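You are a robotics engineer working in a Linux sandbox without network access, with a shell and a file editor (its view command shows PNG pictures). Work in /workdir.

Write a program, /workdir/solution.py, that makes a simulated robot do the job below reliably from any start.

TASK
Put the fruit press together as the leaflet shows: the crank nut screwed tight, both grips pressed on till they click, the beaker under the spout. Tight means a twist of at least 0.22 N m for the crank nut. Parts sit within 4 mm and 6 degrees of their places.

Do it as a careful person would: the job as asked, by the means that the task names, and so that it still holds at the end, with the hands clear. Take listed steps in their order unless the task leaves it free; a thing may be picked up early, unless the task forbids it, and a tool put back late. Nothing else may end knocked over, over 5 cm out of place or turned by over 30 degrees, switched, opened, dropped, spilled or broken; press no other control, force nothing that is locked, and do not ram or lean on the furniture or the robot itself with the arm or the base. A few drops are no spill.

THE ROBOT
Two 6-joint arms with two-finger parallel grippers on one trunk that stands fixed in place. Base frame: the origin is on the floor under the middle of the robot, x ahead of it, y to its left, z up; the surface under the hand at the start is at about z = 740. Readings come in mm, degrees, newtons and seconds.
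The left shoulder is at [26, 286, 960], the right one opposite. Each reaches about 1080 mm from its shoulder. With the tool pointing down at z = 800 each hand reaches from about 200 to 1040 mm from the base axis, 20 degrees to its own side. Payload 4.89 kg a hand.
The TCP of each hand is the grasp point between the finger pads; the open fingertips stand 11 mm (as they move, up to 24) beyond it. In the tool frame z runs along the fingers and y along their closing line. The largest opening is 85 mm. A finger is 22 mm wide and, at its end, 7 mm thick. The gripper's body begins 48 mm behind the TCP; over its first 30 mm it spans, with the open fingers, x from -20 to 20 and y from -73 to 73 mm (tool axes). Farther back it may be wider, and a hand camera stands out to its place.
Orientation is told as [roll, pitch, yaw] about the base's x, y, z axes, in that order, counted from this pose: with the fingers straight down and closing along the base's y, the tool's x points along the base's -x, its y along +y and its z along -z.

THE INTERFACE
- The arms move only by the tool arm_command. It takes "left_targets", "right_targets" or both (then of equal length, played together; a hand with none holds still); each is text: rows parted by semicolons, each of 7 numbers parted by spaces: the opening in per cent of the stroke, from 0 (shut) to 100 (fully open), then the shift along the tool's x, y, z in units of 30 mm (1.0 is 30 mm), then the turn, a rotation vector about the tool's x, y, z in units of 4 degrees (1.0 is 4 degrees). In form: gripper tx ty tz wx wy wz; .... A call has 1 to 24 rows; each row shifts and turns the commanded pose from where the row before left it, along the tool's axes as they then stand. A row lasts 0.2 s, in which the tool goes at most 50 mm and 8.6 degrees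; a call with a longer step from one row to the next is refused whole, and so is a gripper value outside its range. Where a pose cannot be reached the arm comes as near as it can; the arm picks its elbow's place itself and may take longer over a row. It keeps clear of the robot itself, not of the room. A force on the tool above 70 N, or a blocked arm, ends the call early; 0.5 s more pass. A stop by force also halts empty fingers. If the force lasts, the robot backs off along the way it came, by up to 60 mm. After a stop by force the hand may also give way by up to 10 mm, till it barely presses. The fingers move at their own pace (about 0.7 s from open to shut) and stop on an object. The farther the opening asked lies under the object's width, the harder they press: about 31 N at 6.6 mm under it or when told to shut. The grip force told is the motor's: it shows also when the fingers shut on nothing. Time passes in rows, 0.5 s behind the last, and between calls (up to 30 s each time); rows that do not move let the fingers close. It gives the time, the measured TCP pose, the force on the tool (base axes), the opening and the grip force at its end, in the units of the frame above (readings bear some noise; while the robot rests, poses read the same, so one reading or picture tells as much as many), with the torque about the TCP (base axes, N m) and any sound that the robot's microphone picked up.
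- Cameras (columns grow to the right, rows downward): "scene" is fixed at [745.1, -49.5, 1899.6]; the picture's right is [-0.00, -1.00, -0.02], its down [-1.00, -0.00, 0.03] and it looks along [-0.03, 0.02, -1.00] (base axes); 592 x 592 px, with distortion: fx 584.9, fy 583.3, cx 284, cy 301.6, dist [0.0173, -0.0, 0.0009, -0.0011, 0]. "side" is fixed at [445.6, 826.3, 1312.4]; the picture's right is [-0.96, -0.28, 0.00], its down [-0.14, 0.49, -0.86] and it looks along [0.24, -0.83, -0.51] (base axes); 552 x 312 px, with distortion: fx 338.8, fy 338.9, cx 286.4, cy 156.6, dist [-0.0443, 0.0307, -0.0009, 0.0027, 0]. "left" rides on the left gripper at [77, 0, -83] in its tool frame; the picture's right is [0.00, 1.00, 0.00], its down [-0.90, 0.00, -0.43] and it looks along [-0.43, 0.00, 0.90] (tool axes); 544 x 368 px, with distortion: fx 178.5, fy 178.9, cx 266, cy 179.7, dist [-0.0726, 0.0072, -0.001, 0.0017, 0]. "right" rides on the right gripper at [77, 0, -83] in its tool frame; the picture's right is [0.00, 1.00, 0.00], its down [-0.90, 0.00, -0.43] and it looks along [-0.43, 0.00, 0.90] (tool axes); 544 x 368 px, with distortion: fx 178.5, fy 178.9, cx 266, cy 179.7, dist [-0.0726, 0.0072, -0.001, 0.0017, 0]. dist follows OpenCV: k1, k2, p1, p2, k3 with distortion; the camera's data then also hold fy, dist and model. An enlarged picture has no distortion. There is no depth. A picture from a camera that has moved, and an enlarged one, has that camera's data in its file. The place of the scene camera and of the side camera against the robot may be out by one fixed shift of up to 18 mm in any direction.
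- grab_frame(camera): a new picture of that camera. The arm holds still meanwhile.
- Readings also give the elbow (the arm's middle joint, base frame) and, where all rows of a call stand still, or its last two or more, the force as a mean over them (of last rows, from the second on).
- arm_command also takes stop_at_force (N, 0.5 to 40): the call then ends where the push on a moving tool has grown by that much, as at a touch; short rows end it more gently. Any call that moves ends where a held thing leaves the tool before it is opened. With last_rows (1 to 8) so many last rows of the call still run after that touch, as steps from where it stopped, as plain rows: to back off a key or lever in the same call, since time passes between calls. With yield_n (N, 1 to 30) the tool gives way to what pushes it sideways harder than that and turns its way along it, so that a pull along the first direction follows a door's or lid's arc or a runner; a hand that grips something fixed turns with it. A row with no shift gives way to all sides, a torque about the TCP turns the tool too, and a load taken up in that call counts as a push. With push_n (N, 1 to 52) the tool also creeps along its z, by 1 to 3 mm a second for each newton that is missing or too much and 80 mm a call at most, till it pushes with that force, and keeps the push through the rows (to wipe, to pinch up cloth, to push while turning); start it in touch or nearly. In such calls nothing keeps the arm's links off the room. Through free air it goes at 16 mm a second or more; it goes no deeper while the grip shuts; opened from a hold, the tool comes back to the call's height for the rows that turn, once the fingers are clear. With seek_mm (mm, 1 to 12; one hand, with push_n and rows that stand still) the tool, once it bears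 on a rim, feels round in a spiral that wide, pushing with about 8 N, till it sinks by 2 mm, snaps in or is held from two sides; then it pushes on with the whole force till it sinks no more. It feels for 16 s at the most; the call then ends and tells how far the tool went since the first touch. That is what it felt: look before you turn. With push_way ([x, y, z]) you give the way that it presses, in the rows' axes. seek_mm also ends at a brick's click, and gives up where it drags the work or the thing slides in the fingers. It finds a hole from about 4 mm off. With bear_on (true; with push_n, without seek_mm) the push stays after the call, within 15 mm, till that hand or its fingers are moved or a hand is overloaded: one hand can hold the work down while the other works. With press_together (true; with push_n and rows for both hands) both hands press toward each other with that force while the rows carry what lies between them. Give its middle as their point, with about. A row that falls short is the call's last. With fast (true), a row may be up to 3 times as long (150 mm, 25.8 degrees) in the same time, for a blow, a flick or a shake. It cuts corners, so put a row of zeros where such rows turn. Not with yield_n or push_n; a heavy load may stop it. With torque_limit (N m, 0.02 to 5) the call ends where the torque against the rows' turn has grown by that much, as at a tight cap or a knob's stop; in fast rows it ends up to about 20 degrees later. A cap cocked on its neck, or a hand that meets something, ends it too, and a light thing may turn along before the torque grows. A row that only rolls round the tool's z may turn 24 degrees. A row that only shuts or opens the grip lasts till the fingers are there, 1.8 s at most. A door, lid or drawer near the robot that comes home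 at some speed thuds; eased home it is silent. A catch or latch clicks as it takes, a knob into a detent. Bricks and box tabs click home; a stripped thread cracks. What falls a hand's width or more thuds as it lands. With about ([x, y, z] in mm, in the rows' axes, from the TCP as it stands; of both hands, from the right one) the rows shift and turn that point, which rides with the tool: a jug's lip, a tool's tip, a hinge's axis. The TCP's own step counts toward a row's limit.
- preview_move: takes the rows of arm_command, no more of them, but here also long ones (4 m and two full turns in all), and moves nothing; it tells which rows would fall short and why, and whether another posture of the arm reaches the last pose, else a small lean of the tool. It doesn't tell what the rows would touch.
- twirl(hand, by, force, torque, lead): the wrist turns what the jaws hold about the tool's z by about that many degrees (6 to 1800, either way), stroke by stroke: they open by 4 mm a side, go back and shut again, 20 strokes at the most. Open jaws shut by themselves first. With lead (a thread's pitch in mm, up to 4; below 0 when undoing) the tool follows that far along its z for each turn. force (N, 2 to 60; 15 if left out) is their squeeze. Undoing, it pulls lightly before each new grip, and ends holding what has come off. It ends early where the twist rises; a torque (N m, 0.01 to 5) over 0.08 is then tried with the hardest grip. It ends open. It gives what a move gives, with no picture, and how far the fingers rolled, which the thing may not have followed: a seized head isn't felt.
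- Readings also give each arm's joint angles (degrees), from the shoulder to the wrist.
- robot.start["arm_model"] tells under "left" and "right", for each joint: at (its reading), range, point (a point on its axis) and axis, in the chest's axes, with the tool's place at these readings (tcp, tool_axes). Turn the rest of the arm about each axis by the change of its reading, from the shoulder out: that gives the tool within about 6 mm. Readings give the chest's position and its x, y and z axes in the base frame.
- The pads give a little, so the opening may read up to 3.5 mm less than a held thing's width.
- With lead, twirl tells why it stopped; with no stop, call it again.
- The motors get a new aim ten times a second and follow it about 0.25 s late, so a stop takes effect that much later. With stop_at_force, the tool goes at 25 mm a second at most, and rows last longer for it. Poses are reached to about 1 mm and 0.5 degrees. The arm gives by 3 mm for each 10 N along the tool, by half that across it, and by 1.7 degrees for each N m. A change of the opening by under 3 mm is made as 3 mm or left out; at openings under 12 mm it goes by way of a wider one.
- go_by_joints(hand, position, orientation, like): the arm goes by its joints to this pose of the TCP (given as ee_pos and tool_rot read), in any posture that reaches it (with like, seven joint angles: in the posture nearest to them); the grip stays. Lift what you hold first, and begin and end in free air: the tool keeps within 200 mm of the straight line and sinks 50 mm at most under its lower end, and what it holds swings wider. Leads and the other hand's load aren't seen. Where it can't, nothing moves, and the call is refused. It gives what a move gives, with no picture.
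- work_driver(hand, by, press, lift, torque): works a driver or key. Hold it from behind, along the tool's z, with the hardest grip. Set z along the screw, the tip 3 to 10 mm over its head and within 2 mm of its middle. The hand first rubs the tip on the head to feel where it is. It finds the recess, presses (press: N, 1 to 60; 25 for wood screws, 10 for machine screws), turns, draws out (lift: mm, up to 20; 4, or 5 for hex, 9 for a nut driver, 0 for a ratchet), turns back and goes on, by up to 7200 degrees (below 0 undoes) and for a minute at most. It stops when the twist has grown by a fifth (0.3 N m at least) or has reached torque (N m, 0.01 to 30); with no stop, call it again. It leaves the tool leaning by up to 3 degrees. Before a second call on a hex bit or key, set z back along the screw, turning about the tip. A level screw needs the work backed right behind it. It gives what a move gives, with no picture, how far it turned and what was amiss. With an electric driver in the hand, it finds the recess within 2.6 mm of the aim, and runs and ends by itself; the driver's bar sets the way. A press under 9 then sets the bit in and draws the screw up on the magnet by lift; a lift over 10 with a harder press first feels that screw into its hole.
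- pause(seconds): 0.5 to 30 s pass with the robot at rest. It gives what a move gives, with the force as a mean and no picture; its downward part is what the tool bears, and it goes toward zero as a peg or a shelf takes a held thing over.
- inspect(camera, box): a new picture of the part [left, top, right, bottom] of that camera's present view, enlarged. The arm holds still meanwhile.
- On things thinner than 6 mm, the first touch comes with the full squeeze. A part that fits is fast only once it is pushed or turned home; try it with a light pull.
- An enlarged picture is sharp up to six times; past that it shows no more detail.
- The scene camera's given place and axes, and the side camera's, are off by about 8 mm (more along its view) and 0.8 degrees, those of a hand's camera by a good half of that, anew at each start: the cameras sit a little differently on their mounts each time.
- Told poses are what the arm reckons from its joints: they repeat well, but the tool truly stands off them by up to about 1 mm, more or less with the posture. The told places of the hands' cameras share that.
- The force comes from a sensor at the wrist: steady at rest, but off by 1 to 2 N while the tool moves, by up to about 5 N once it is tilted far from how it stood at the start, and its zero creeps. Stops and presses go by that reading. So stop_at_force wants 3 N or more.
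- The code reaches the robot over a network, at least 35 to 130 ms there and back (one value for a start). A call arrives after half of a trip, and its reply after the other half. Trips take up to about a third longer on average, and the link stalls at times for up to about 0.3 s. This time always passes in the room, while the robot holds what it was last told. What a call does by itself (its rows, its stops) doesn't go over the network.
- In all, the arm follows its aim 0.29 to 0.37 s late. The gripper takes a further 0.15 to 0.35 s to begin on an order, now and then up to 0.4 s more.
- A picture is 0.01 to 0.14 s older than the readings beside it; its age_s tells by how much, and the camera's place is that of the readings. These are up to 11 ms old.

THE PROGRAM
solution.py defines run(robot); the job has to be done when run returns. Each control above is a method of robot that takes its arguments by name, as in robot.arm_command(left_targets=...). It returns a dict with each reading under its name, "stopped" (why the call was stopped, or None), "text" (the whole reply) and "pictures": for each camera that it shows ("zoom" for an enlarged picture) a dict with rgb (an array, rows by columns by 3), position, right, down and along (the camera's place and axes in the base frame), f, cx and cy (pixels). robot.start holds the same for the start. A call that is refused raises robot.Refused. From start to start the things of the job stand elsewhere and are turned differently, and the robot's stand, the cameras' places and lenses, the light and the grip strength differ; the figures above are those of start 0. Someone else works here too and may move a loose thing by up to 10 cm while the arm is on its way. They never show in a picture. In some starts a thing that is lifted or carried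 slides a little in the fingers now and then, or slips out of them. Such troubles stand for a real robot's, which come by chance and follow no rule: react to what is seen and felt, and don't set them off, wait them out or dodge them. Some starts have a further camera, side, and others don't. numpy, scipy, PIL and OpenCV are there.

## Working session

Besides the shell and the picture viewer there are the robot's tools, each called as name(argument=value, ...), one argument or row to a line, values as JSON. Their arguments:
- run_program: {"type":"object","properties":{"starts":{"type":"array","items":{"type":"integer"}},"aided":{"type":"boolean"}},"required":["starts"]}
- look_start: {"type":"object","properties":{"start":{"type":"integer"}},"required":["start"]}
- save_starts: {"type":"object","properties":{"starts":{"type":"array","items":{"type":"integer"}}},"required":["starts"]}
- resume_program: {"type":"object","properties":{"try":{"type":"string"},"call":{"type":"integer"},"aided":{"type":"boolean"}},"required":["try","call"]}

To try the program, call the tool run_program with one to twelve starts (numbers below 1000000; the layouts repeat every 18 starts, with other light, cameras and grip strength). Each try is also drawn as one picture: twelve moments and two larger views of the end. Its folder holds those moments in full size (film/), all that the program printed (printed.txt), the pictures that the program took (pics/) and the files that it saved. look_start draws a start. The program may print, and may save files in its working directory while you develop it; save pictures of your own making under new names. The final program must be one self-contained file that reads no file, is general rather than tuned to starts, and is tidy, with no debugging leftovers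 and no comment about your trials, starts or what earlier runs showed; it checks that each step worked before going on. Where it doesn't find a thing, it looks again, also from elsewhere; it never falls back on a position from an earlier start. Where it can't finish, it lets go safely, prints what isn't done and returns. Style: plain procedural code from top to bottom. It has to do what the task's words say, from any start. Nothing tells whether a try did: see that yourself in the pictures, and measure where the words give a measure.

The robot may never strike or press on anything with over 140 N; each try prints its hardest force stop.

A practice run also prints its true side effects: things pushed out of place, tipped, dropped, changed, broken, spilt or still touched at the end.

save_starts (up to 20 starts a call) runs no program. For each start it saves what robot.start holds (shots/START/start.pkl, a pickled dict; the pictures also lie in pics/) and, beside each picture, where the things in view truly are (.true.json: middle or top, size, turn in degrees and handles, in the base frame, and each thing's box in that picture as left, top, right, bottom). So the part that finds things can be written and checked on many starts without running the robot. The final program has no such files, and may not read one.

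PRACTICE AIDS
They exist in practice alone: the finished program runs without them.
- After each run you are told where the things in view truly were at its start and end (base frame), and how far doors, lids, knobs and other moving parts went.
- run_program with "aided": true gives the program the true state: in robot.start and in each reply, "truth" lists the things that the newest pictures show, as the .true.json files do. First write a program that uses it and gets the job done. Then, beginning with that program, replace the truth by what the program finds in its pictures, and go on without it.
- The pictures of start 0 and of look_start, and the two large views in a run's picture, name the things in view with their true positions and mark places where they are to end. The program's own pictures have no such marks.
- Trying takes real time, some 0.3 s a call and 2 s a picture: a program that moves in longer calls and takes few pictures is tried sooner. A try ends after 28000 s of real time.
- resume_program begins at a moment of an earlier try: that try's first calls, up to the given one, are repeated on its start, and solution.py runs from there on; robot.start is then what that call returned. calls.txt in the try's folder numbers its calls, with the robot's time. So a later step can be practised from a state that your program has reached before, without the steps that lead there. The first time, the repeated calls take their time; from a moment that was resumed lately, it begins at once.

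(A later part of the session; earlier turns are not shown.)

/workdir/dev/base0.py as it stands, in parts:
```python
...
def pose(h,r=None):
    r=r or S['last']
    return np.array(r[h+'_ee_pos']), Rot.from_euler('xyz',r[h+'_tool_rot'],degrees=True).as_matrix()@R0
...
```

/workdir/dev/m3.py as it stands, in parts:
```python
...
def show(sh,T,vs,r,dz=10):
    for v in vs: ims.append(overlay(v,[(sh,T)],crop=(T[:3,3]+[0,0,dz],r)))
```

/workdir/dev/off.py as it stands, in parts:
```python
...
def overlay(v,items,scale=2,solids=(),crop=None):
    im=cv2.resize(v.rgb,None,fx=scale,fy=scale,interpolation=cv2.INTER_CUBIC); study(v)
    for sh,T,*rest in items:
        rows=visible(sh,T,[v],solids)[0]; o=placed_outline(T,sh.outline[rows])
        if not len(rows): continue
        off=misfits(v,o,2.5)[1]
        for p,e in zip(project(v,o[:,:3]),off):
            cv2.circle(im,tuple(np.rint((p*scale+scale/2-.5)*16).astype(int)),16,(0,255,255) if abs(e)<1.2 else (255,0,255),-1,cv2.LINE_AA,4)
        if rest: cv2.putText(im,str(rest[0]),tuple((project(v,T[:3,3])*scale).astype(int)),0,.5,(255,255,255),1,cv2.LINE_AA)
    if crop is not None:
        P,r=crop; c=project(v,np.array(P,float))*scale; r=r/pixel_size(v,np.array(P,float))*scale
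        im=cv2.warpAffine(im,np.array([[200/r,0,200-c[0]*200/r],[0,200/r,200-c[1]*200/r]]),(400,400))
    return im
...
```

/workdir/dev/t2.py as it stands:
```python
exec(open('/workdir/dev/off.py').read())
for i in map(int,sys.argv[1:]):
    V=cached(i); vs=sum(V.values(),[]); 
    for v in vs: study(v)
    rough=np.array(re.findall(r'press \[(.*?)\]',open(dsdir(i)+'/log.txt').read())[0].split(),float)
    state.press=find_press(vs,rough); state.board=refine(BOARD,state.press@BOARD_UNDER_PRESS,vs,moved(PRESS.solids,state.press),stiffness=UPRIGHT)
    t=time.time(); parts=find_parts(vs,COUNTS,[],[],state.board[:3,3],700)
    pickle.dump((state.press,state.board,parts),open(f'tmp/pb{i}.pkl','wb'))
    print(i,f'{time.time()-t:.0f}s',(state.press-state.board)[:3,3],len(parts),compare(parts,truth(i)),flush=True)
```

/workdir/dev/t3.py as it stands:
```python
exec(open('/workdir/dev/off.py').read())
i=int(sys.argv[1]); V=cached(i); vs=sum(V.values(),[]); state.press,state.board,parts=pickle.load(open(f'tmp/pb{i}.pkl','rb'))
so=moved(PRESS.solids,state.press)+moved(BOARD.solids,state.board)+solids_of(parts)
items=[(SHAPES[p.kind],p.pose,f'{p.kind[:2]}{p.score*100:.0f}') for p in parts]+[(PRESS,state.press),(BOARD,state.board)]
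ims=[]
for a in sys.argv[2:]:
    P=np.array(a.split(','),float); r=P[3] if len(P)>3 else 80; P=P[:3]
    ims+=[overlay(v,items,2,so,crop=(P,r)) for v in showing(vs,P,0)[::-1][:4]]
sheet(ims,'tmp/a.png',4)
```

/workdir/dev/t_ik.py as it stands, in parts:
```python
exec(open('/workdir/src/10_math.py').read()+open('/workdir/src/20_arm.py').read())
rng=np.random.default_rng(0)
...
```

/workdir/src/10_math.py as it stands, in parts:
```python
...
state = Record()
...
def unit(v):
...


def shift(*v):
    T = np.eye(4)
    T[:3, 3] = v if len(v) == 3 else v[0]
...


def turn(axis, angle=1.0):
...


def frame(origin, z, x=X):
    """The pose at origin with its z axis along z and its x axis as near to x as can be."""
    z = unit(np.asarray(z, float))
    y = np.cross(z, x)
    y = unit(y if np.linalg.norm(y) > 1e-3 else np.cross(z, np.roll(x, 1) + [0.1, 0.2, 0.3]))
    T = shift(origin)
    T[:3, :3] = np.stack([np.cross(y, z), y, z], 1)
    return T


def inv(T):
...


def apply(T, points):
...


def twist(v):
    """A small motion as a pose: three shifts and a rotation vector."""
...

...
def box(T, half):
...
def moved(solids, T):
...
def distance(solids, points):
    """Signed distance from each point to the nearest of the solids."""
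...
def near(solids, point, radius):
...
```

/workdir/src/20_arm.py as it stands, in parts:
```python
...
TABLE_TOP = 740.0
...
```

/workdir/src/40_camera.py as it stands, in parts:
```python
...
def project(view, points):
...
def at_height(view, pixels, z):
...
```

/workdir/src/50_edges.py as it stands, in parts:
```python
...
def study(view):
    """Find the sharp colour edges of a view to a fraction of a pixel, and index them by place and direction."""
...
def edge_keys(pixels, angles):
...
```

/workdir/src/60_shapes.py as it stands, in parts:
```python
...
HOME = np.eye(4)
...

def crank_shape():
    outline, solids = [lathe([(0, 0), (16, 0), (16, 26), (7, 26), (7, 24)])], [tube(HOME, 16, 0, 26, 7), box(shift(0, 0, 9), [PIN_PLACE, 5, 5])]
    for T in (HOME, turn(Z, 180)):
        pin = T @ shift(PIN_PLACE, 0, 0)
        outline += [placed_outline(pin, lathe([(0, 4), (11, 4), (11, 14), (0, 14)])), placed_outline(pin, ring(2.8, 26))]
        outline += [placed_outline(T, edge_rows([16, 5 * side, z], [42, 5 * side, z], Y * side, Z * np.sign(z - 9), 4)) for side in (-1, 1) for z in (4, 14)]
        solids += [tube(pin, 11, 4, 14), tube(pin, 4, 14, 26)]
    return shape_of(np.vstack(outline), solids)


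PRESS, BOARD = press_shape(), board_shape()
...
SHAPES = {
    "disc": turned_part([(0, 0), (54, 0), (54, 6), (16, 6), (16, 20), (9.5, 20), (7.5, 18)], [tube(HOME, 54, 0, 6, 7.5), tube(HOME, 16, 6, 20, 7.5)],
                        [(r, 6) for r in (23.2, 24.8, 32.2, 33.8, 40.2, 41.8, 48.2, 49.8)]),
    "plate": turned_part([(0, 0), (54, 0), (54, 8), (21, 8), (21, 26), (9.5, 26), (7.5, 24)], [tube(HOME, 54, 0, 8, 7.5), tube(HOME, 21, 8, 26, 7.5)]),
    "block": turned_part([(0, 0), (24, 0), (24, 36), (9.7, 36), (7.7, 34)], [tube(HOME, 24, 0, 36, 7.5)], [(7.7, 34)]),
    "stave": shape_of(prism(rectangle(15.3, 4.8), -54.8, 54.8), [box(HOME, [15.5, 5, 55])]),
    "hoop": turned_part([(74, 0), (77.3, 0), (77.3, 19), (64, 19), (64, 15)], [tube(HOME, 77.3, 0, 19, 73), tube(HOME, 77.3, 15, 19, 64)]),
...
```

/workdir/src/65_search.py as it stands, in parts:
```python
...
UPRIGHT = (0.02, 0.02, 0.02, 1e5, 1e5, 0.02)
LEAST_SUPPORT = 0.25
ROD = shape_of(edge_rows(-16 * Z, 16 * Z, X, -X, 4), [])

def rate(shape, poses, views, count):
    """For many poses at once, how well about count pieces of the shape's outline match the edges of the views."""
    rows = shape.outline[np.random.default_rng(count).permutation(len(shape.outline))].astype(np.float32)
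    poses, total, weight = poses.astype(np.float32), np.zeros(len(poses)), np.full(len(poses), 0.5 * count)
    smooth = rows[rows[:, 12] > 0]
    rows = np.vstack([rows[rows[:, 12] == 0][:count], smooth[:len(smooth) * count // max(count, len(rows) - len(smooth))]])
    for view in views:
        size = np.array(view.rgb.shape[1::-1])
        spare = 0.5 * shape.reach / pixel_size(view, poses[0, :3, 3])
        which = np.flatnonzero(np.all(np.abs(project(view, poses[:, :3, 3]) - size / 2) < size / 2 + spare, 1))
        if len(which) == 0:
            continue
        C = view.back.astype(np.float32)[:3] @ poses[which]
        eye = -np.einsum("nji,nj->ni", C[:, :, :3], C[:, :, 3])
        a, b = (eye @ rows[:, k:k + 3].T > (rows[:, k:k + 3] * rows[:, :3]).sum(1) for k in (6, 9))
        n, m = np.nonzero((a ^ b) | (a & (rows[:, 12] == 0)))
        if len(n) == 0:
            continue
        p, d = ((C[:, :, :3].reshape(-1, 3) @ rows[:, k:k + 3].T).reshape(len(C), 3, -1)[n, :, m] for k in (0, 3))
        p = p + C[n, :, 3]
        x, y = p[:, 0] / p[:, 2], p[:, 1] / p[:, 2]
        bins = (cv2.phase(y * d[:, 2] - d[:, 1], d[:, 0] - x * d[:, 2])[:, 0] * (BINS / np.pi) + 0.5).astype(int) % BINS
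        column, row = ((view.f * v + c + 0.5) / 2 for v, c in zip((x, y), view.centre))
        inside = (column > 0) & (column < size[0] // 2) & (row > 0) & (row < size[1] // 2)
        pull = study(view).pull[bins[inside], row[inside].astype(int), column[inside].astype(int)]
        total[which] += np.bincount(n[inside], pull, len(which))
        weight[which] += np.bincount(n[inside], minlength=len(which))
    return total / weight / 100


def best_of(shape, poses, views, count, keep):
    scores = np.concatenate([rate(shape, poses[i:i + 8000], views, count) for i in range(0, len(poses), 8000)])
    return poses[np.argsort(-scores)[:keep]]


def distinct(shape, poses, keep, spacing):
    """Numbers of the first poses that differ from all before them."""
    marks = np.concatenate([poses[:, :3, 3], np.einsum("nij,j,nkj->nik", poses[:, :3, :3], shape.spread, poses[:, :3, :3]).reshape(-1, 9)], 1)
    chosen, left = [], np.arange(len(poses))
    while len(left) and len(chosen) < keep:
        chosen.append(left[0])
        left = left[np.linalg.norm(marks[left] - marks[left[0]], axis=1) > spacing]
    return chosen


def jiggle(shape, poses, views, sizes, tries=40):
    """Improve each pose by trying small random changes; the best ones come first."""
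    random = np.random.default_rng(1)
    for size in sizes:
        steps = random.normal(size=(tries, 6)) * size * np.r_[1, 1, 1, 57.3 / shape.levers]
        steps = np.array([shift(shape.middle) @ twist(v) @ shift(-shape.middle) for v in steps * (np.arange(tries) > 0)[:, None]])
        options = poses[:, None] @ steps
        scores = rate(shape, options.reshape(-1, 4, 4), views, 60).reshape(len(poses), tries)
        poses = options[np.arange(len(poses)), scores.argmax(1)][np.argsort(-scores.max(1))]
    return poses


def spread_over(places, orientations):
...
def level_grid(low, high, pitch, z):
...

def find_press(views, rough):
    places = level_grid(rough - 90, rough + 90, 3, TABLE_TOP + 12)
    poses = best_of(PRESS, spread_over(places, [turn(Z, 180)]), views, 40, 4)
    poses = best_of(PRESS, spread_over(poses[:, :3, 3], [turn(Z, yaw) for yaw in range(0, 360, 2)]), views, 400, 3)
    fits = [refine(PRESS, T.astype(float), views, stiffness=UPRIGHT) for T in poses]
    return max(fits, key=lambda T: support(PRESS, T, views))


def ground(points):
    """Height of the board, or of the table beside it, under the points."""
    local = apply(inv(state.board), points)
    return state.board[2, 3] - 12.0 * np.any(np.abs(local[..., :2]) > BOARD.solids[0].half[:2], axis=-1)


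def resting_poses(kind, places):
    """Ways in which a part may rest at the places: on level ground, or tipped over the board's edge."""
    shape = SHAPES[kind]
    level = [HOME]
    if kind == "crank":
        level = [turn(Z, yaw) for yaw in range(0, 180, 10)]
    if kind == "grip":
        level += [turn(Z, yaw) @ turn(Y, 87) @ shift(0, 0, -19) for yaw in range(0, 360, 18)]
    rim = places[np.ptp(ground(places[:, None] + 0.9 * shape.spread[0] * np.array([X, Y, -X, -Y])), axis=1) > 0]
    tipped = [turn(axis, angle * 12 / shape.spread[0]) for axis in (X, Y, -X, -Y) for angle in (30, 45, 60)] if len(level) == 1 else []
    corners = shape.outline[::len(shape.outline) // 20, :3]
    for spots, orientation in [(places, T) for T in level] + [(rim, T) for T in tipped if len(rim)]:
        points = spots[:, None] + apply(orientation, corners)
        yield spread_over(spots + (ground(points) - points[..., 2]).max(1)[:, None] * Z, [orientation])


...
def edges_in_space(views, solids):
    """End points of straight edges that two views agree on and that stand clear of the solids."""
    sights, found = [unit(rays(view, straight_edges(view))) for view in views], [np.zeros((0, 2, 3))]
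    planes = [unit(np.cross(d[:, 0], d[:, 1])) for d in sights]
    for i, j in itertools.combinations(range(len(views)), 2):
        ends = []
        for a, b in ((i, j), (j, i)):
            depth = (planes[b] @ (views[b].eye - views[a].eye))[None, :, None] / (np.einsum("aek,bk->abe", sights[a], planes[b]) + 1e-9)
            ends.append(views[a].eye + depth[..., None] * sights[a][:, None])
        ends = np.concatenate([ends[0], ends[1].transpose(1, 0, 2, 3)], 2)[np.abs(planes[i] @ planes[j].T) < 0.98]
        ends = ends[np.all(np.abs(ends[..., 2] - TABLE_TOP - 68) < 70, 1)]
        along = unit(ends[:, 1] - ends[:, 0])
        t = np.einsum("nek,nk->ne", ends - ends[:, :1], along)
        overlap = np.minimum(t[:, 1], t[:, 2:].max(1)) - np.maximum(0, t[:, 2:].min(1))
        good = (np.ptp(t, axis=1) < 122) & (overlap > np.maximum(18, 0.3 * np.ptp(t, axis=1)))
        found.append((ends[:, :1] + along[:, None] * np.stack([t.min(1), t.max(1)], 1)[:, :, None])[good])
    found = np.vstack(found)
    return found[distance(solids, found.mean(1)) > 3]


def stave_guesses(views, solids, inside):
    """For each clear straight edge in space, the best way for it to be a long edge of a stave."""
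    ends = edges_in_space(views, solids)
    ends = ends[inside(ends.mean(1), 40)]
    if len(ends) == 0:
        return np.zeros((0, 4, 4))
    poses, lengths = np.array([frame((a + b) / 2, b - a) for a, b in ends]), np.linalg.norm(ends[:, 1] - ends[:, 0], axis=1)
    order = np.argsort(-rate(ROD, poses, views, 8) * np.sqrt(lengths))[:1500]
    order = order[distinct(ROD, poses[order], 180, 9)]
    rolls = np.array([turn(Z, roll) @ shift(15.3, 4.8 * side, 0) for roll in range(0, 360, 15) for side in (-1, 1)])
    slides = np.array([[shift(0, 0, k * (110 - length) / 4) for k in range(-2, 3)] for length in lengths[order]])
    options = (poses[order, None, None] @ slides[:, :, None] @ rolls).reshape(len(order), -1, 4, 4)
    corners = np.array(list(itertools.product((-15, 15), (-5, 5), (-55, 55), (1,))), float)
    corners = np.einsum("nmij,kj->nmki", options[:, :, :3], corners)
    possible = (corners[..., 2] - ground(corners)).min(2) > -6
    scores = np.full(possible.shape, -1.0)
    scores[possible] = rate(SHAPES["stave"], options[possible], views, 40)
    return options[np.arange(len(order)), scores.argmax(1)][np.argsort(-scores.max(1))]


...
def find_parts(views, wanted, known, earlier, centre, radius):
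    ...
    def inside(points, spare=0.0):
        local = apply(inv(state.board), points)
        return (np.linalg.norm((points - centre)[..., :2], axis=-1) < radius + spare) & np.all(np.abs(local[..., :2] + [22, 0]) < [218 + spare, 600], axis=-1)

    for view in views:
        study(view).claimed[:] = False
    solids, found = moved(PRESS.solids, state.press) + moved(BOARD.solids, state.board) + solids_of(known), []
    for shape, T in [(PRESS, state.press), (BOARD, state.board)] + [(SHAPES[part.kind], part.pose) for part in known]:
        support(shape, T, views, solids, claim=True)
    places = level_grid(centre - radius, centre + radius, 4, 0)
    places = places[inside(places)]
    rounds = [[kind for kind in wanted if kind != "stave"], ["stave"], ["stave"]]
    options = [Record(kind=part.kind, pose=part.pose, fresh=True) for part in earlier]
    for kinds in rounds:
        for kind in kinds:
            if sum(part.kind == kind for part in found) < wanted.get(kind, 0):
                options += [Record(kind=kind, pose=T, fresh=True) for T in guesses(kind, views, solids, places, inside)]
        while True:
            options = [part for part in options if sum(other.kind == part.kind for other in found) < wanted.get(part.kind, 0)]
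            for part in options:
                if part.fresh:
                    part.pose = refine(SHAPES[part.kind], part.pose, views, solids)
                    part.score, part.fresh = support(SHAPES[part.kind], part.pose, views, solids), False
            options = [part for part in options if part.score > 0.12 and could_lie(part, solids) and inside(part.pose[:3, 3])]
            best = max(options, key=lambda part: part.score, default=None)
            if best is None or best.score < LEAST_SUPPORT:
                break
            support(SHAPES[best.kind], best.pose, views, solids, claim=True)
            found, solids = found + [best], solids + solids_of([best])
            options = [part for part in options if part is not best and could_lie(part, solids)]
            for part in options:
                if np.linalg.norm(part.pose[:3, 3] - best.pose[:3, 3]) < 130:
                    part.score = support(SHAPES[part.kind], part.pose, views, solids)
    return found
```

View /workdir/tmp/a.png

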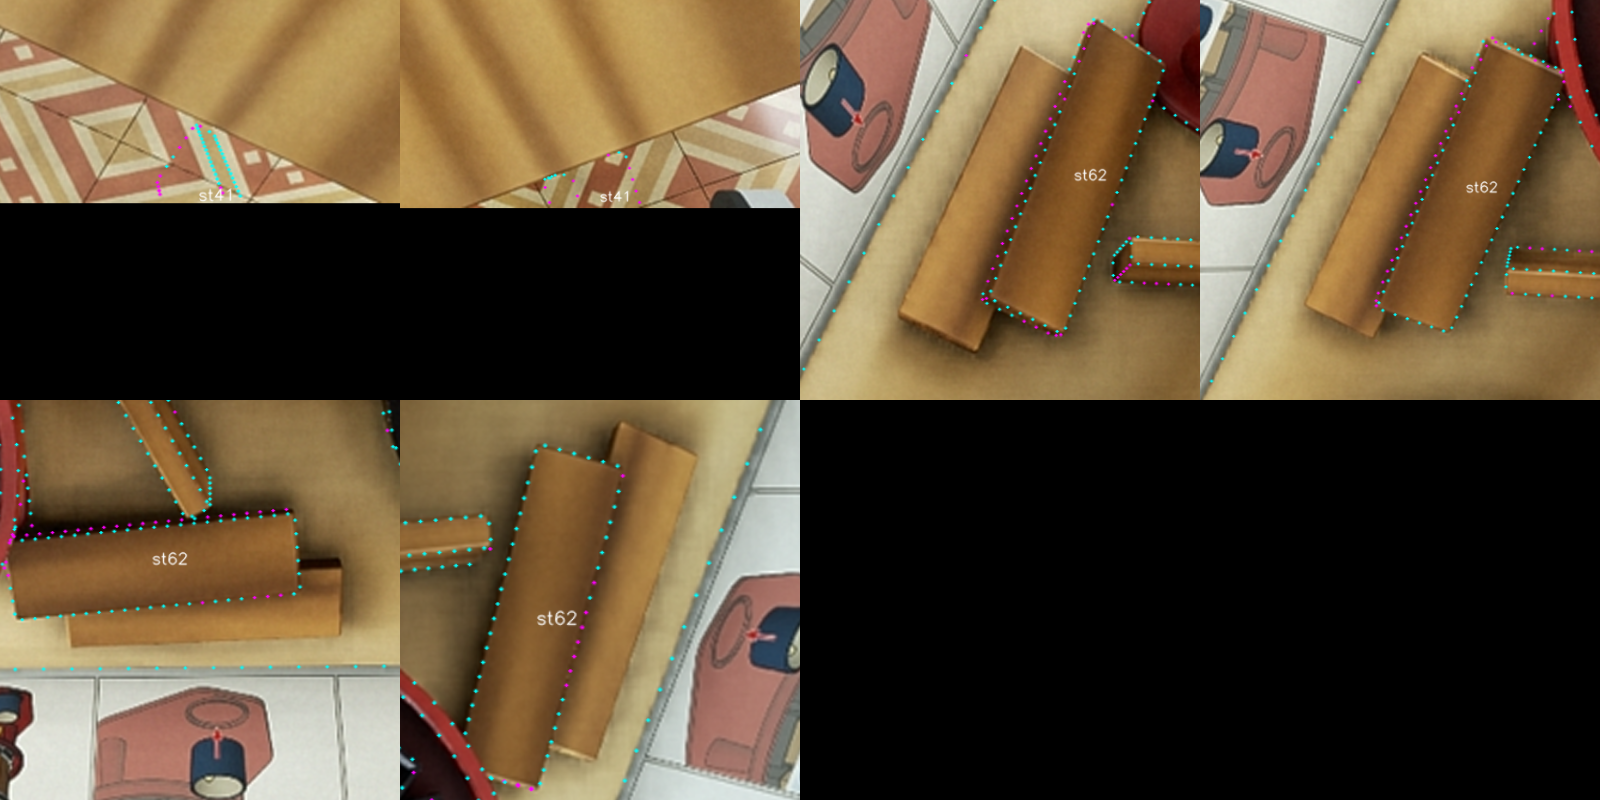

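```bash
cd /workdir; cp src/55_fit.py tmp/55_old.py; python3 - <<'E'
p='/workdir/src/10_math.py'; s=open(p).read()
a=s.index("def frame"); b=s.index("def inv")
s=s[:a]+'''def frame(origin, z, x=X):
    """The pose at origin with its z axis along z and its x axis as near to x as can be."""
    z = unit(np.asarray(z, float))
    y = unit(np.cross(z, x + np.array([1e-6, 2e-6, 3e-6])))
    T = np.zeros(z.shape[:-1] + (4, 4))
    T[..., :3, :], T[..., 3, 3] = np.stack(np.broadcast_arrays(np.cross(y, z), y, z, origin), -1), 1
    return T


'''+s[b:]
open(p,'w').write(s)
E
cat > src/55_fit.py <<'E'


# ---------------------------------------------------------------- fitting shapes to edges
# A shape's outline is a table with one row for each short piece of edge: point, direction and the normals of its two faces.
# The flank of a round body is given by a point on its axis, with its radius and flare in the last two columns.

def edge_rows(a, b, face_a, face_b, pitch):
    a, b = np.asarray(a, float), np.asarray(b, float)
    count = max(1, int(round(np.linalg.norm(b - a) / pitch)))
    points = a + (b - a) * ((np.arange(count) + 0.5) / count)[:, None]
    return np.c_[points, np.tile(np.r_[unit(b - a), face_a, face_b, 0, 0], (count, 1))]


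def prism(corners, low, high, pitch=5.0, sides=True):
    """Outline of an upright prism on an anticlockwise polygon; without sides, of its top alone."""
    corners = np.c_[corners, np.zeros(len(corners))]
    normals = unit(np.cross(np.roll(corners, -1, 0) - corners, Z))
    rows = []
    for a, b, before, normal in zip(corners, np.roll(corners, -1, 0), np.roll(normals, 1, 0), normals):
        rows.append(edge_rows(a + high * Z, b + high * Z, Z, normal, pitch))
        if sides:
            rows += [edge_rows(a + low * Z, b + low * Z, -Z, normal, pitch), edge_rows(a + low * Z, a + high * Z, before, normal, pitch)]
    return np.vstack(rows)


def rectangle(x, y):
    return np.array([[x, y], [-x, y], [-x, -y], [x, -y]], float)


def ring(radius, z, face_a=(0, 1), face_b=(0, 1), pitch=4.0):
    """Outline of a circle whose faces have these normals (outward, upward)."""
    angles = np.linspace(0, 2 * np.pi, int(np.clip(2 * np.pi * radius / pitch, 10, 72)), endpoint=False)
    out = np.c_[np.cos(angles), np.sin(angles), 0 * angles]
    return np.c_[out * radius + z * Z, np.cross(Z, out), out * face_a[0] + face_a[1] * Z, out * face_b[0] + face_b[1] * Z, 0 * out[:, :2]]


def lathe(profile, pitch=4.0):
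    """Outline of a turned shape, from its profile of (radius, height) corners, bottom to top."""
    profile = np.array(profile, float)
    normals = unit(np.diff(profile, axis=0)[:, ::-1] * [1, -1])
    rows = [ring(r, z, before, after, pitch) for (r, z), before, after in zip(profile[1:], normals, normals[1:]) if before @ after < 0.6]
    for (r0, z0), (r1, z1), side in [(a, b, side) for a, b in zip(profile, profile[1:]) for side in (-1, 1) if b[1] - a[1] > 3]:
        rows.append(edge_rows(z0 * Z, z1 * Z, X, -X, pitch))
        rows[-1][:, 12], rows[-1][:, 13] = side * np.interp(rows[-1][:, 2], [z0, z1], [r0, r1]), side * (r1 - r0) / (z1 - z0)
    return np.vstack(rows)


def placed_outline(T, outline):
    turned = outline[:, :12].reshape(-1, 4, 3) @ T[:3, :3].T
    turned[:, 0] += T[:3, 3]
    return np.c_[turned.reshape(-1, 12), outline[:, 12:]]


def shape_of(outline, solids):
    """A shape: its outline, the solids that fill it, points all over it, and its measures."""
    points = np.vstack([outline[:, :3] + outline[:, 12:13] * side for side in (X, Y)])
    middle, half = (points.max(0) + points.min(0)) / 2, (points.max(0) - points.min(0)) / 2
    grid = np.stack(np.meshgrid(*[np.linspace(-h, h, int(min(h, 60) / 2) + 2) for h in half]), -1).reshape(-1, 3) + middle
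    return Record(outline=np.random.default_rng(0).permutation(outline), solids=solids, middle=middle, half=np.round(half),
                  skin=np.unique(np.vstack([points, grid[distance(solids, grid) < 0.1]]), axis=0), reach=np.linalg.norm(points, axis=1).max())


def hidden(points, eye, solids):
    """Which points lie behind one of the solids, seen from the eye."""
    sight, blocked = unit(eye - points), np.zeros(len(points), bool)
    offset = np.reshape([s.pose[:3, 3] for s in solids], (-1, 1, 3)) - points
    nearest, reach = (offset * sight).sum(2), np.reshape([s.reach for s in solids], (-1, 1))
    close = (reach**2 - (offset**2).sum(2) + nearest**2 > 0) & (nearest > -reach)
    for k in np.flatnonzero(close.any(1)):
        s, which = solids[k], np.flatnonzero(close[k] & ~blocked)
        p, d = apply(s.back, points[which]), sight[which] @ s.pose[:3, :3] + 1e-9
        low, high = (-s.half + 0.6 - p) / d, (s.half - 0.6 - p) / d
        enter, leave = np.minimum(low, high).max(1, initial=1.0), np.maximum(low, high).min(1)
        through = leave > enter
        if s.bore is not None and through.any():
            stops = p[:, None, :2] + d[:, None, :2] * (enter[:, None] + np.outer(leave - enter, np.arange(9) / 8))[:, :, None]
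            radii = np.hypot(stops[..., 0], stops[..., 1])
            through &= (radii.min(1) < s.half[0] - 0.6) & (radii.max(1) > s.bore + 0.6)
        blocked[which] = through
    return blocked


def in_sight(view, pixels):
    height, breadth = view.masked.shape
    column, row = np.rint(np.clip(pixels, 0, [breadth - 1, height - 1])).astype(int).T
    return (row > 2) & (row < height - 3) & (column > 2) & (column < breadth - 3) & ~view.masked[row, column]


def pixel_size(view, point):
    return np.linalg.norm(point - view.eye) / view.f


def showing(views, point, spare=0.0):
    """The views in which a point appears."""
    halves = [np.array(view.rgb.shape[1::-1]) / 2 for view in views]
    return [study(view) for view, half in zip(views, halves) if np.all(np.abs(project(view, point) - half) < half + spare / pixel_size(view, point))]


def visible(shape, T, view, solids):
    """Points and directions, in the shape's own frame, of the pieces of its outline that a view should show."""
    rows, eye = shape.outline, apply(inv(T), view.eye)
    side, sight = unit(np.cross(Z, eye)), unit(eye - rows[:, :3])
    facing = ((rows[:, 6:9] * sight).sum(1) > 0) | ((rows[:, 9:12] * sight).sum(1) > 0)
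    rows = rows[facing & (np.abs((rows[:, 3:6] * sight).sum(1)) < 0.96)]
    pieces = np.c_[rows[:, :3] + rows[:, 12:13] * side, rows[:, 3:6] + rows[:, 13:] * side]
    pieces = pieces[in_sight(view, project(view, apply(T, pieces[:, :3])))]
    pieces = pieces[~hidden(pieces[:, :3], eye, shape.solids)]
    return pieces[~hidden(apply(T, pieces[:, :3]), view.eye, near(solids, T[:3, 3], 200 + shape.reach))]


def misfits(view, T, pieces, reach):
    """For pieces of edge: normals in the picture, pixel offsets to the nearest like edge (inf if none), and its number."""
    pixels = project(view, apply(T, pieces[:, :3]))
    normals = unit((project(view, apply(T, pieces[:, :3] + pieces[:, 3:])) - pixels)[:, ::-1] * [-1, 1])
    index = view.tree.query(edge_keys(pixels, np.arctan2(normals[:, 1], normals[:, 0])), distance_upper_bound=reach + 2.2)[1]
    index = np.minimum(index, len(view.edges) - 1)
    offset = view.edges[index] - pixels
    alike = (np.abs((view.normals[index] * normals).sum(1)) > 0.93) & (np.linalg.norm(offset, axis=1) < reach + 1.5)
    return normals, np.where(alike, (offset * normals).sum(1), np.inf), index


def refine(shape, T, views, solids=(), reaches=(4, 3, 2, 1.5, 1, 1, 0.7), stiffness=(0.02,) * 6):
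    """Shift and turn a shape until its outline lies on the edges of all views. Stiffness holds its own axes back."""
    views = showing(views, T[:3, 3], shape.reach)
    for step, reach in enumerate(reaches):
        if step % 4 == 0:
            seen = [visible(shape, T, view, solids) for view in views]
        normal, pull = np.diag(np.array(stiffness, float)), np.zeros(6)
        for view, pieces in zip(views, seen):
            size = pixel_size(view, T[:3, 3])
            normals, offset, _ = misfits(view, T, pieces, max(1.5 * reach / size, 1.5))
            points, normals, offset = (v[np.isfinite(offset)] for v in (pieces[:, :3], normals, offset))
            p = apply(view.back @ T, points)
            gradient = np.c_[normals, -(normals * p[:, :2]).sum(1) / p[:, 2]] * view.f / p[:, 2:] @ (view.back @ T)[:3, :3]
            J = np.c_[gradient, np.radians(np.cross(points, gradient))]
            weight = 1 / (1 + (offset / max(0.6 * reach / size, 0.6)) ** 2) ** 2
            normal += J.T @ (J * weight[:, None])
            pull += J.T @ (offset * weight)
        T = T @ twist(np.linalg.solve(normal, pull))
    return T


def support(shape, T, views, solids=(), claim=False):
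    """The share of the shape's visible outline that lies on edges which no other thing has claimed."""
    hits, counts = [0.0], [0]
    for view in showing(views, T[:3, 3], shape.reach):
        _, offset, index = misfits(view, T, visible(shape, T, view, solids), 2.5)
        size = pixel_size(view, T[:3, 3])
        hits.append(np.exp(-0.5 * (offset / max(0.9, 0.6 / size)) ** 2) @ ~view.claimed[index])
        counts.append(len(offset))
        owned = index[np.abs(offset) < max(1.5, 1 / size)]
        if claim and len(owned):
            gap, owner = cKDTree(view.tree.data[owned]).query(view.tree.data, distance_upper_bound=3.5 / size)
            close = np.flatnonzero(np.isfinite(gap))
            owner = owned[owner[close]]
            view.claimed[close] |= np.abs(((view.edges[close] - view.edges[owner]) * view.normals[owner]).sum(1)) < 1.2
    return sum(hits) / max(sum(counts) + 10, min(1.4 * len(shape.outline), 300))
E
python3 - <<'E'
p='/workdir/src/65_search.py'; s=open(p).read()
a=s.index("def rate"); b=s.index("def best_of")
s=s[:a]+'''def rate(shape, poses, views, count):
    """For many poses at once, how well count pieces of the shape's outline match the edges of the views."""
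    poses, total, weight = poses.astype(np.float32), np.zeros(len(poses)), np.full(len(poses), 0.7 * count)
    middles = poses[:, :3, 3].copy()
    for view in views:
        size, back = np.array(view.rgb.shape[1::-1]), view.back.astype(np.float32)
        seen = np.abs(project(view, middles) - size / 2) - size / 2 < 0.5 * shape.reach / pixel_size(view, middles[0])
        which = np.flatnonzero(seen[:, 0] & seen[:, 1])
        if len(which) == 0:
            continue
        C = back[:3] @ poses[which]
        eye = -np.einsum("nji,nj->ni", C[:, :, :3], C[:, :, 3])
        rows = shape.outline[:4 * count].astype(np.float32)

        def facing(eyes):
            return np.logical_or(*(eyes @ rows[:, k:k + 3].T > (rows[:, k:k + 3] * rows[:, :3]).sum(1) for k in (6, 9)))

        rows = rows[facing(eye[::len(eye) // 12 + 1]).any(0)][:count]
        side = (C[:, :, 1] * eye[:, :1] - C[:, :, 0] * eye[:, 1:2]) / (np.hypot(eye[:, :1], eye[:, 1:2]) + 1)
        C = np.concatenate([C, side[:, :, None]], 2).transpose(1, 0, 2)
        p, d = C @ np.c_[rows[:, :3], 1 + 0 * rows[:, 0], rows[:, 12]].T, C @ np.c_[rows[:, 3:6], 0 * rows[:, 0], rows[:, 13]].T
        x, y = p[0] / p[2], p[1] / p[2]
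        bins = (cv2.phase(y * d[2] - d[1], d[0] - x * d[2]) * (BINS / np.pi) + 0.5).astype(np.int32) % BINS
        column, row = ((float(view.f) / 2 * v + float(c + 0.5) / 2).astype(np.int32) for v, c in zip((x, y), view.centre))
        counted = facing(eye) & (column > 0) & (column < size[0] // 2) & (row > 0) & (row < size[1] // 2)
        pull = study(view).pull
        total[which] += (pull.take((bins * pull.shape[1] + row) * pull.shape[2] + column, mode="clip") * counted).sum(1)
        weight[which] += counted.sum(1)
    return total / weight / 100


'''+s[b:]
s=s.replace("shape.spread","shape.half").replace("57.3 / shape.levers]","57.3 / np.hypot(np.roll(shape.half, 1), np.roll(shape.half, 2))]")
a=s.index("def find_press"); b=s.index("def ground")
s=s[:a]+'''def find_bench(views, rough):
    """The press, and the board that it stands on."""
    places = level_grid(rough - 90, rough + 90, 3, TABLE_TOP + 12)
    poses = best_of(PRESS, spread_over(places, [turn(Z, 180)]), views, 40, 4)
    T = best_of(PRESS, spread_over(poses[:, :3, 3], [turn(Z, yaw) for yaw in range(162, 198, 2)]), views, 400, 1)[0].astype(float)
    T = refine(PRESS, T, views, stiffness=UPRIGHT)
    T = best_of(BOARD, np.array([T @ turn(Z, yaw) @ BOARD_UNDER_PRESS for yaw in range(0, 360, 36)]), views, 400, 1)[0] @ inv(BOARD_UNDER_PRESS)
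    state.press = refine(PRESS, T, views, stiffness=UPRIGHT)
    state.board = refine(BOARD, state.press @ BOARD_UNDER_PRESS, views, moved(PRESS.solids, state.press), stiffness=UPRIGHT)
    return support(PRESS, state.press, views)


'''+s[b:]
s=s.replace("corners = shape.outline[::len(shape.outline) // 20, :3]","corners = shape.skin[ConvexHull(shape.skin).vertices]")
s=s.replace('''    for spots, orientation in [(places, T) for T in level] + [(rim, T) for T in tipped if len(rim)]:
        points = spots[:, None] + apply(orientation, corners)
        yield spread_over(spots + (ground(points) - points[..., 2]).max(1)[:, None] * Z, [orientation])
''','''    for T in level:
        yield spread_over(places - apply(T, shape.skin)[:, 2].min() * Z, [T])
    for T in tipped if len(rim) else []:
        points = rim[:, None] + apply(T, shape.skin[::len(shape.skin) // 60])
        yield spread_over(rim + (ground(points) - points[..., 2]).max(1)[:, None] * Z, [T])
''').replace("    corners = shape.skin[ConvexHull(shape.skin).vertices]\n","")
s=s.replace("    places = places[inside(places)]\n","    places = places[inside(places)]\n    places[:, 2] = ground(places)\n")
s=s.replace('''    for i, j in itertools.combinations(range(len(views)), 2):
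        ends = []
''','''    middles = [at_height(view, np.array(view.rgb.shape[1::-1]) / 2, TABLE_TOP + 30) for view in views]
    for i, j in itertools.combinations(range(len(views)), 2):
        if np.linalg.norm(middles[i] - middles[j]) > 230:
            continue
        ends = []
''')
s=s.replace("np.array([frame((a + b) / 2, b - a) for a, b in ends])","frame(ends.mean(1), ends[:, 1] - ends[:, 0])")
s=s.replace('''    rounds = [[kind for kind in wanted if kind != "stave"], ["stave"], ["stave"]]
''','''    rounds = [([], 0.5), ([kind for kind in wanted if kind != "stave"], 0.42), (["stave"], 0.5), (["stave"], LEAST_SUPPORT)]
''').replace("    for kinds in rounds:","    for kinds, least in rounds:").replace("best.score < LEAST_SUPPORT","best.score < least").replace("LEAST_SUPPORT = 0.25","LEAST_SUPPORT = 0.3")
open(p,'w').write(s)

p='/workdir/dev/off.py'; s=open(p).read()
s=s.replace('''        rows=visible(sh,T,[v],solids)[0]; o=placed_outline(T,sh.outline[rows])
        if not len(rows): continue
        off=misfits(v,o,2.5)[1]
        for p,e in zip(project(v,o[:,:3]),off):''','''        o=visible(sh,T,v,solids)
        if not len(o): continue
        off=misfits(v,T,o,2.5)[1]
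        for p,e in zip(project(v,apply(T,o[:,:3])),off):''')
open(p,'w').write(s)
p='/workdir/dev/t2.py'; s=open(p).read()
s=re.sub(r"    state.press=find_press.*\n","    sb=find_bench(vs,rough)\n",s) if (re:=__import__('re')) else s
s=s.replace("len(parts),","round(sb,2),len(parts),")
open(p,'w').write(s)
E
export OMP_NUM_THREADS=1 OPENBLAS_NUM_THREADS=1; (python3 dev/t2.py 0 > tmp/o1 2>&1 &  python3 dev/t2.py 5 > tmp/o2 2>&1; wait); cat tmp/o1 tmp/o2
```

```text
0 24s [50.04 -0.13 -0.18] 0.55 20 ho82 pl79 bl70 bl69 gr69(85) wa68 di64 gr63(85) cr61(1) be54(0) st79 st78 st70 st70 st69 st67 st64 st63 st57!13@[683. 309. 820.] st63!638@[ 759. -593.  805.] MISS oak stave[682.0, 308.0, 807.0]t0 MISS oak stave[891.0, 125.0, 757.0]t90
5 24s [ 14.21 -47.57   0.05] 0.06 17 bl75 ho72 gr54(90) gr53(85) wa46!901@[862. 433. 748.] st71 st67 st64 st63 st62 st60 st56 st54!113@[607. 354. 826.] st49!88@[654. 293. 810.] st46!225@[670.  65. 814.] pl37!505@[845. 136. 773.] be36(6) MISS drain disc[605.0, -127.0, 762.0]t0 MISS pressing plate[545.0, -270.0, 765.0]t0 MISS packing block[416.0, -165.0, 770.0]t0 MISS thrust washer[426.0, -355.0, 755.0]t32 MISS oak stave[387.0, 518.0, 754.0]t93 MISS oak stave[410.0, 439.0, 807.0]t0 MISS oak stave[289.0, 187.0, 757.0]t90
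```

```bash
cd /workdir; python3 - <<'E'
p='/workdir/src/65_search.py'; s=open(p).read()
s=s.replace("poses = best_of(PRESS, spread_over(places, [turn(Z, 180)]), views, 40, 4)","poses = best_of(PRESS, best_of(PRESS, spread_over(places, [turn(Z, 180)]), views, 60, 400), views, 400, 3)")
s=s.replace('''    return options[np.arange(len(order)), scores.argmax(1)][np.argsort(-scores.max(1))]
''','''    options = options[np.arange(len(order)), scores.argmax(1)][:, None] @ np.array([shift(0, 0, z) for z in range(-30, 31, 3)])
    scores = rate(SHAPES["stave"], options.reshape(-1, 4, 4), views, 80).reshape(len(order), -1)
    return options[np.arange(len(order)), scores.argmax(1)][np.argsort(-scores.max(1))]
''')
s=s.replace('''    for view in views:
        study(view).claimed[:] = False
''','''    for view in views:
        study(view).claimed = ~inside(at_height(view, view.edges, TABLE_TOP + 12), 1e3)
''').replace("[218 + spare, 600]","[218, 560]").replace("[22, 0]","[0, 0]").replace("local[..., :2] + [0, 0]","local[..., :2]")
open(p,'w').write(s)
p='/workdir/src/60_shapes.py'; s=open(p).read()
s=s.replace('''def crank_shape''','''def stave_shape():
    ends, flanks = (prism(rectangle(15.3, 4.8), -54.8, 54.8, pitch) for pitch in (3, 6))
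    return shape_of(np.vstack([ends[ends[:, 5] == 0], flanks[flanks[:, 5] > 0]]), [box(HOME, [15.5, 5, 55])])


def crank_shape''').replace("shape_of(prism(rectangle(15.3, 4.8), -54.8, 54.8), [box(HOME, [15.5, 5, 55])]),","stave_shape(),")
open(p,'w').write(s)
E
export OMP_NUM_THREADS=1 OPENBLAS_NUM_THREADS=1; (python3 dev/t2.py 0 1 2 3 4 6 7 8 9 > tmp/o1 2>&1 &  python3 dev/t2.py 5 10 11 12 13 14 15 16 17 > tmp/o2 2>&1; wait); cat tmp/o1 tmp/o2
```

```text
0 23s [50.04 -0.13 -0.18] 0.55 20 ho82 pl79 bl70 bl69 gr69(85) wa68 di64 gr63(85) cr61(1) be54(0) st77 st76 st69 st69 st65 st67 st64 st62 st53!13@[683. 309. 820.] st70 MISS oak stave[682.0, 308.0, 807.0]t0
1 21s [50.14 -0.21 -0.03] 0.54 20 ho70 pl68 bl65 wa64!2@[ 584. -329.  759.] bl63 gr62(83) cr61(0) di61 gr61(83) be51(2) st74 st69 st67 st64 st61 st61 st58 st54 st58!2@[574. 306. 771.] st54
2 22s [49.96 -0.33  0.51] 0.61 20 ho80 wa75 gr74(85) bl73 pl72 bl70 gr70(81) di69 cr67(1) be55(1) st74 st71!2@[512. 171. 755.] st70 st70 st70 st69 st69 st66 st65 st67
3 22s [50.24 -0.21  0.56] 0.61 20 ho80 gr76(84) pl75 bl75 gr74(85) bl72 wa70 cr65(0) di65 be56(0) st71 st69 st69 st69 st67 st67 st66 st64 st61 st56
4 22s [50.1  -0.46  0.19] 0.6 20 ho76 bl76 pl75 bl74 gr73(84) wa68 di65 cr64(0) gr62(84) be55(2) st71 st70 st70 st68 st67 st65 st65 st68 st64 st60
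6 21s [49.94 -0.26  0.29] 0.58 20 ho80 pl78 gr69(85) bl68 bl67 gr65(78) di64 wa62 cr61(1) be54(2) st73 st69 st70 st69 st68 st68 st66 st65 st65 st63
7 19s [50.05 -0.34 -0.65] 0.54 20 ho76 pl73 gr71(85) gr69(87) bl68 di65 bl65 wa65 cr59(1) be48(1) st72 st69 st68 st67 st66 st66 st66 st64 st62 st61
8 22s [49.98  0.21  0.51] 0.61 20 ho82 pl77 wa70 bl69 bl68 di67 cr63(0) gr63(1) gr60(83) be56(0) st76 st75 st70 st70 st69 st69 st69 st64 st63 st38!185@[890. 387. 764.] MISS oak stave[739.0, 252.0, 757.0]t90
9 19s [49.99  0.14  0.63] 0.57 20 ho79 gr70(86) bl67 wa64 bl63 di63 cr60(0) gr58(82) pl54 be48(3) st72 st71 st68 st68 st66 st63 st61 st60 st59 st58
5 21s [ 16.56 -46.87   0.67] 0.06 17 gr68(18) bl62 gr58(90) wa51!815@[647. 429. 764.] be43(29) st67 st67 st64 st67 st65 st60 st57 st48!86@[655. 295. 805.] ho40 st39!164@[179. -72. 782.] st39!155@[741. 244. 775.] pl37!522@[871. 137. 754.] MISS drain disc[605.0, -127.0, 762.0]t0 MISS pressing plate[545.0, -270.0, 765.0]t0 MISS packing block[416.0, -165.0, 770.0]t0 MISS thrust washer[426.0, -355.0, 755.0]t32 MISS oak stave[387.0, 518.0, 754.0]t93 MISS oak stave[305.0, 30.0, 757.0]t90 MISS oak stave[410.0, 439.0, 807.0]t0
10 22s [50.25 -0.15 -0.32] 0.62 20 ho83 pl83 bl76 wa74 bl74 gr73(83) cr72(0) di68 gr68(85) be59(1) st78 st76 st74 st73 st70 st67 st65 st65 st70 st65
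11 22s [50.12 -0.47 -0.19] 0.61 20 ho86 pl81 bl77 bl76 wa73 cr68(0) di67 gr62(81) gr61(87) be57(1) st76 st73 st69 st67 st65 st72 st66 st63 st63 st64
12 25s [49.94 -0.04  0.72] 0.6 20 ho82 gr72(83) pl69 gr68(87) bl67 wa65 bl64 di63 cr59(0) be50(2) st70 st70 st69 st68 st70 st67 st66 st63 st63 st59
13 22s [49.96 -0.19  0.4 ] 0.62 20 ho81 gr78(84) pl76 bl75 bl74 wa72 gr71(83) di67 cr63(1) be55(1) st73 st72 st68 st68 st68 st67 st66 st65 st63 st63
14 22s [49.79 -0.46  0.58] 0.55 20 ho69!3@[477. 361. 759.] gr68(87) pl68!3@[ 481. -341.  763.] bl65!2@[ 341. -180.  769.] wa64!2@[ 330. -332.  755.] di62!2@[ 545. -190.  761.] bl62!3@[ 344. -250.  768.] gr61(82) cr57(1) be52(2) st65 st62 st62 st61!3@[441. 236. 755.] st61!2@[371. 369. 755.] st60 st59!3@[238. 119. 755.] st58!3@[294. 436. 755.] st57!3@[415. 174. 755.] st54!3@[234.  76. 755.]
15 24s [50.14 -0.19  0.38] 0.63 20 pl76 ho73 bl73 bl72 wa70 cr69(1) di66 gr64(82) gr57(84) be56(1) st71 st70 st69 st68 st69 st61 st60 st64 st37!150@[595. 237. 752.] st32!270@[595.  23. 754.] MISS oak stave[367.0, 376.0, 807.0]t0 MISS oak stave[332.0, 408.0, 807.0]t0
16 20s [49.97  0.24  0.33] 0.58 20 ho78 pl71 gr67(83) bl67 bl66 wa66 gr66(83) di64 cr61(0) be50(2) st71 st71 st68 st68 st67 st66 st65 st65 st65 st62
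17 20s [49.97 -0.12  0.26] 0.57 20 ho82 pl73 bl68 gr68(85) bl66 di65 wa65 gr63(85) be51(1) cr46(0) st77 st76 st76 st72 st72 st68 st67 st66 st63 st62
```

```bash
cd /workdir; export OMP_NUM_THREADS=1; python3 dev/t3.py 0 682,308,830,70; cp tmp/a.png tmp/a0.png; python3 dev/t3.py 8 739,252,757; cp tmp/a.png tmp/a1.png;  python3 dev/t3.py 15 350,390,807,100; cp tmp/a.png tmp/a2.png; python3 dev/t3.py 5 450,80,820,140; python3 -c "
import cv2,numpy as np
cv2.imwrite('tmp/a.png',np.vstack([cv2.imread(f'tmp/{n}.png') for n in ('a0','a1','a2','a')]))"
```

```text
(no output)
```

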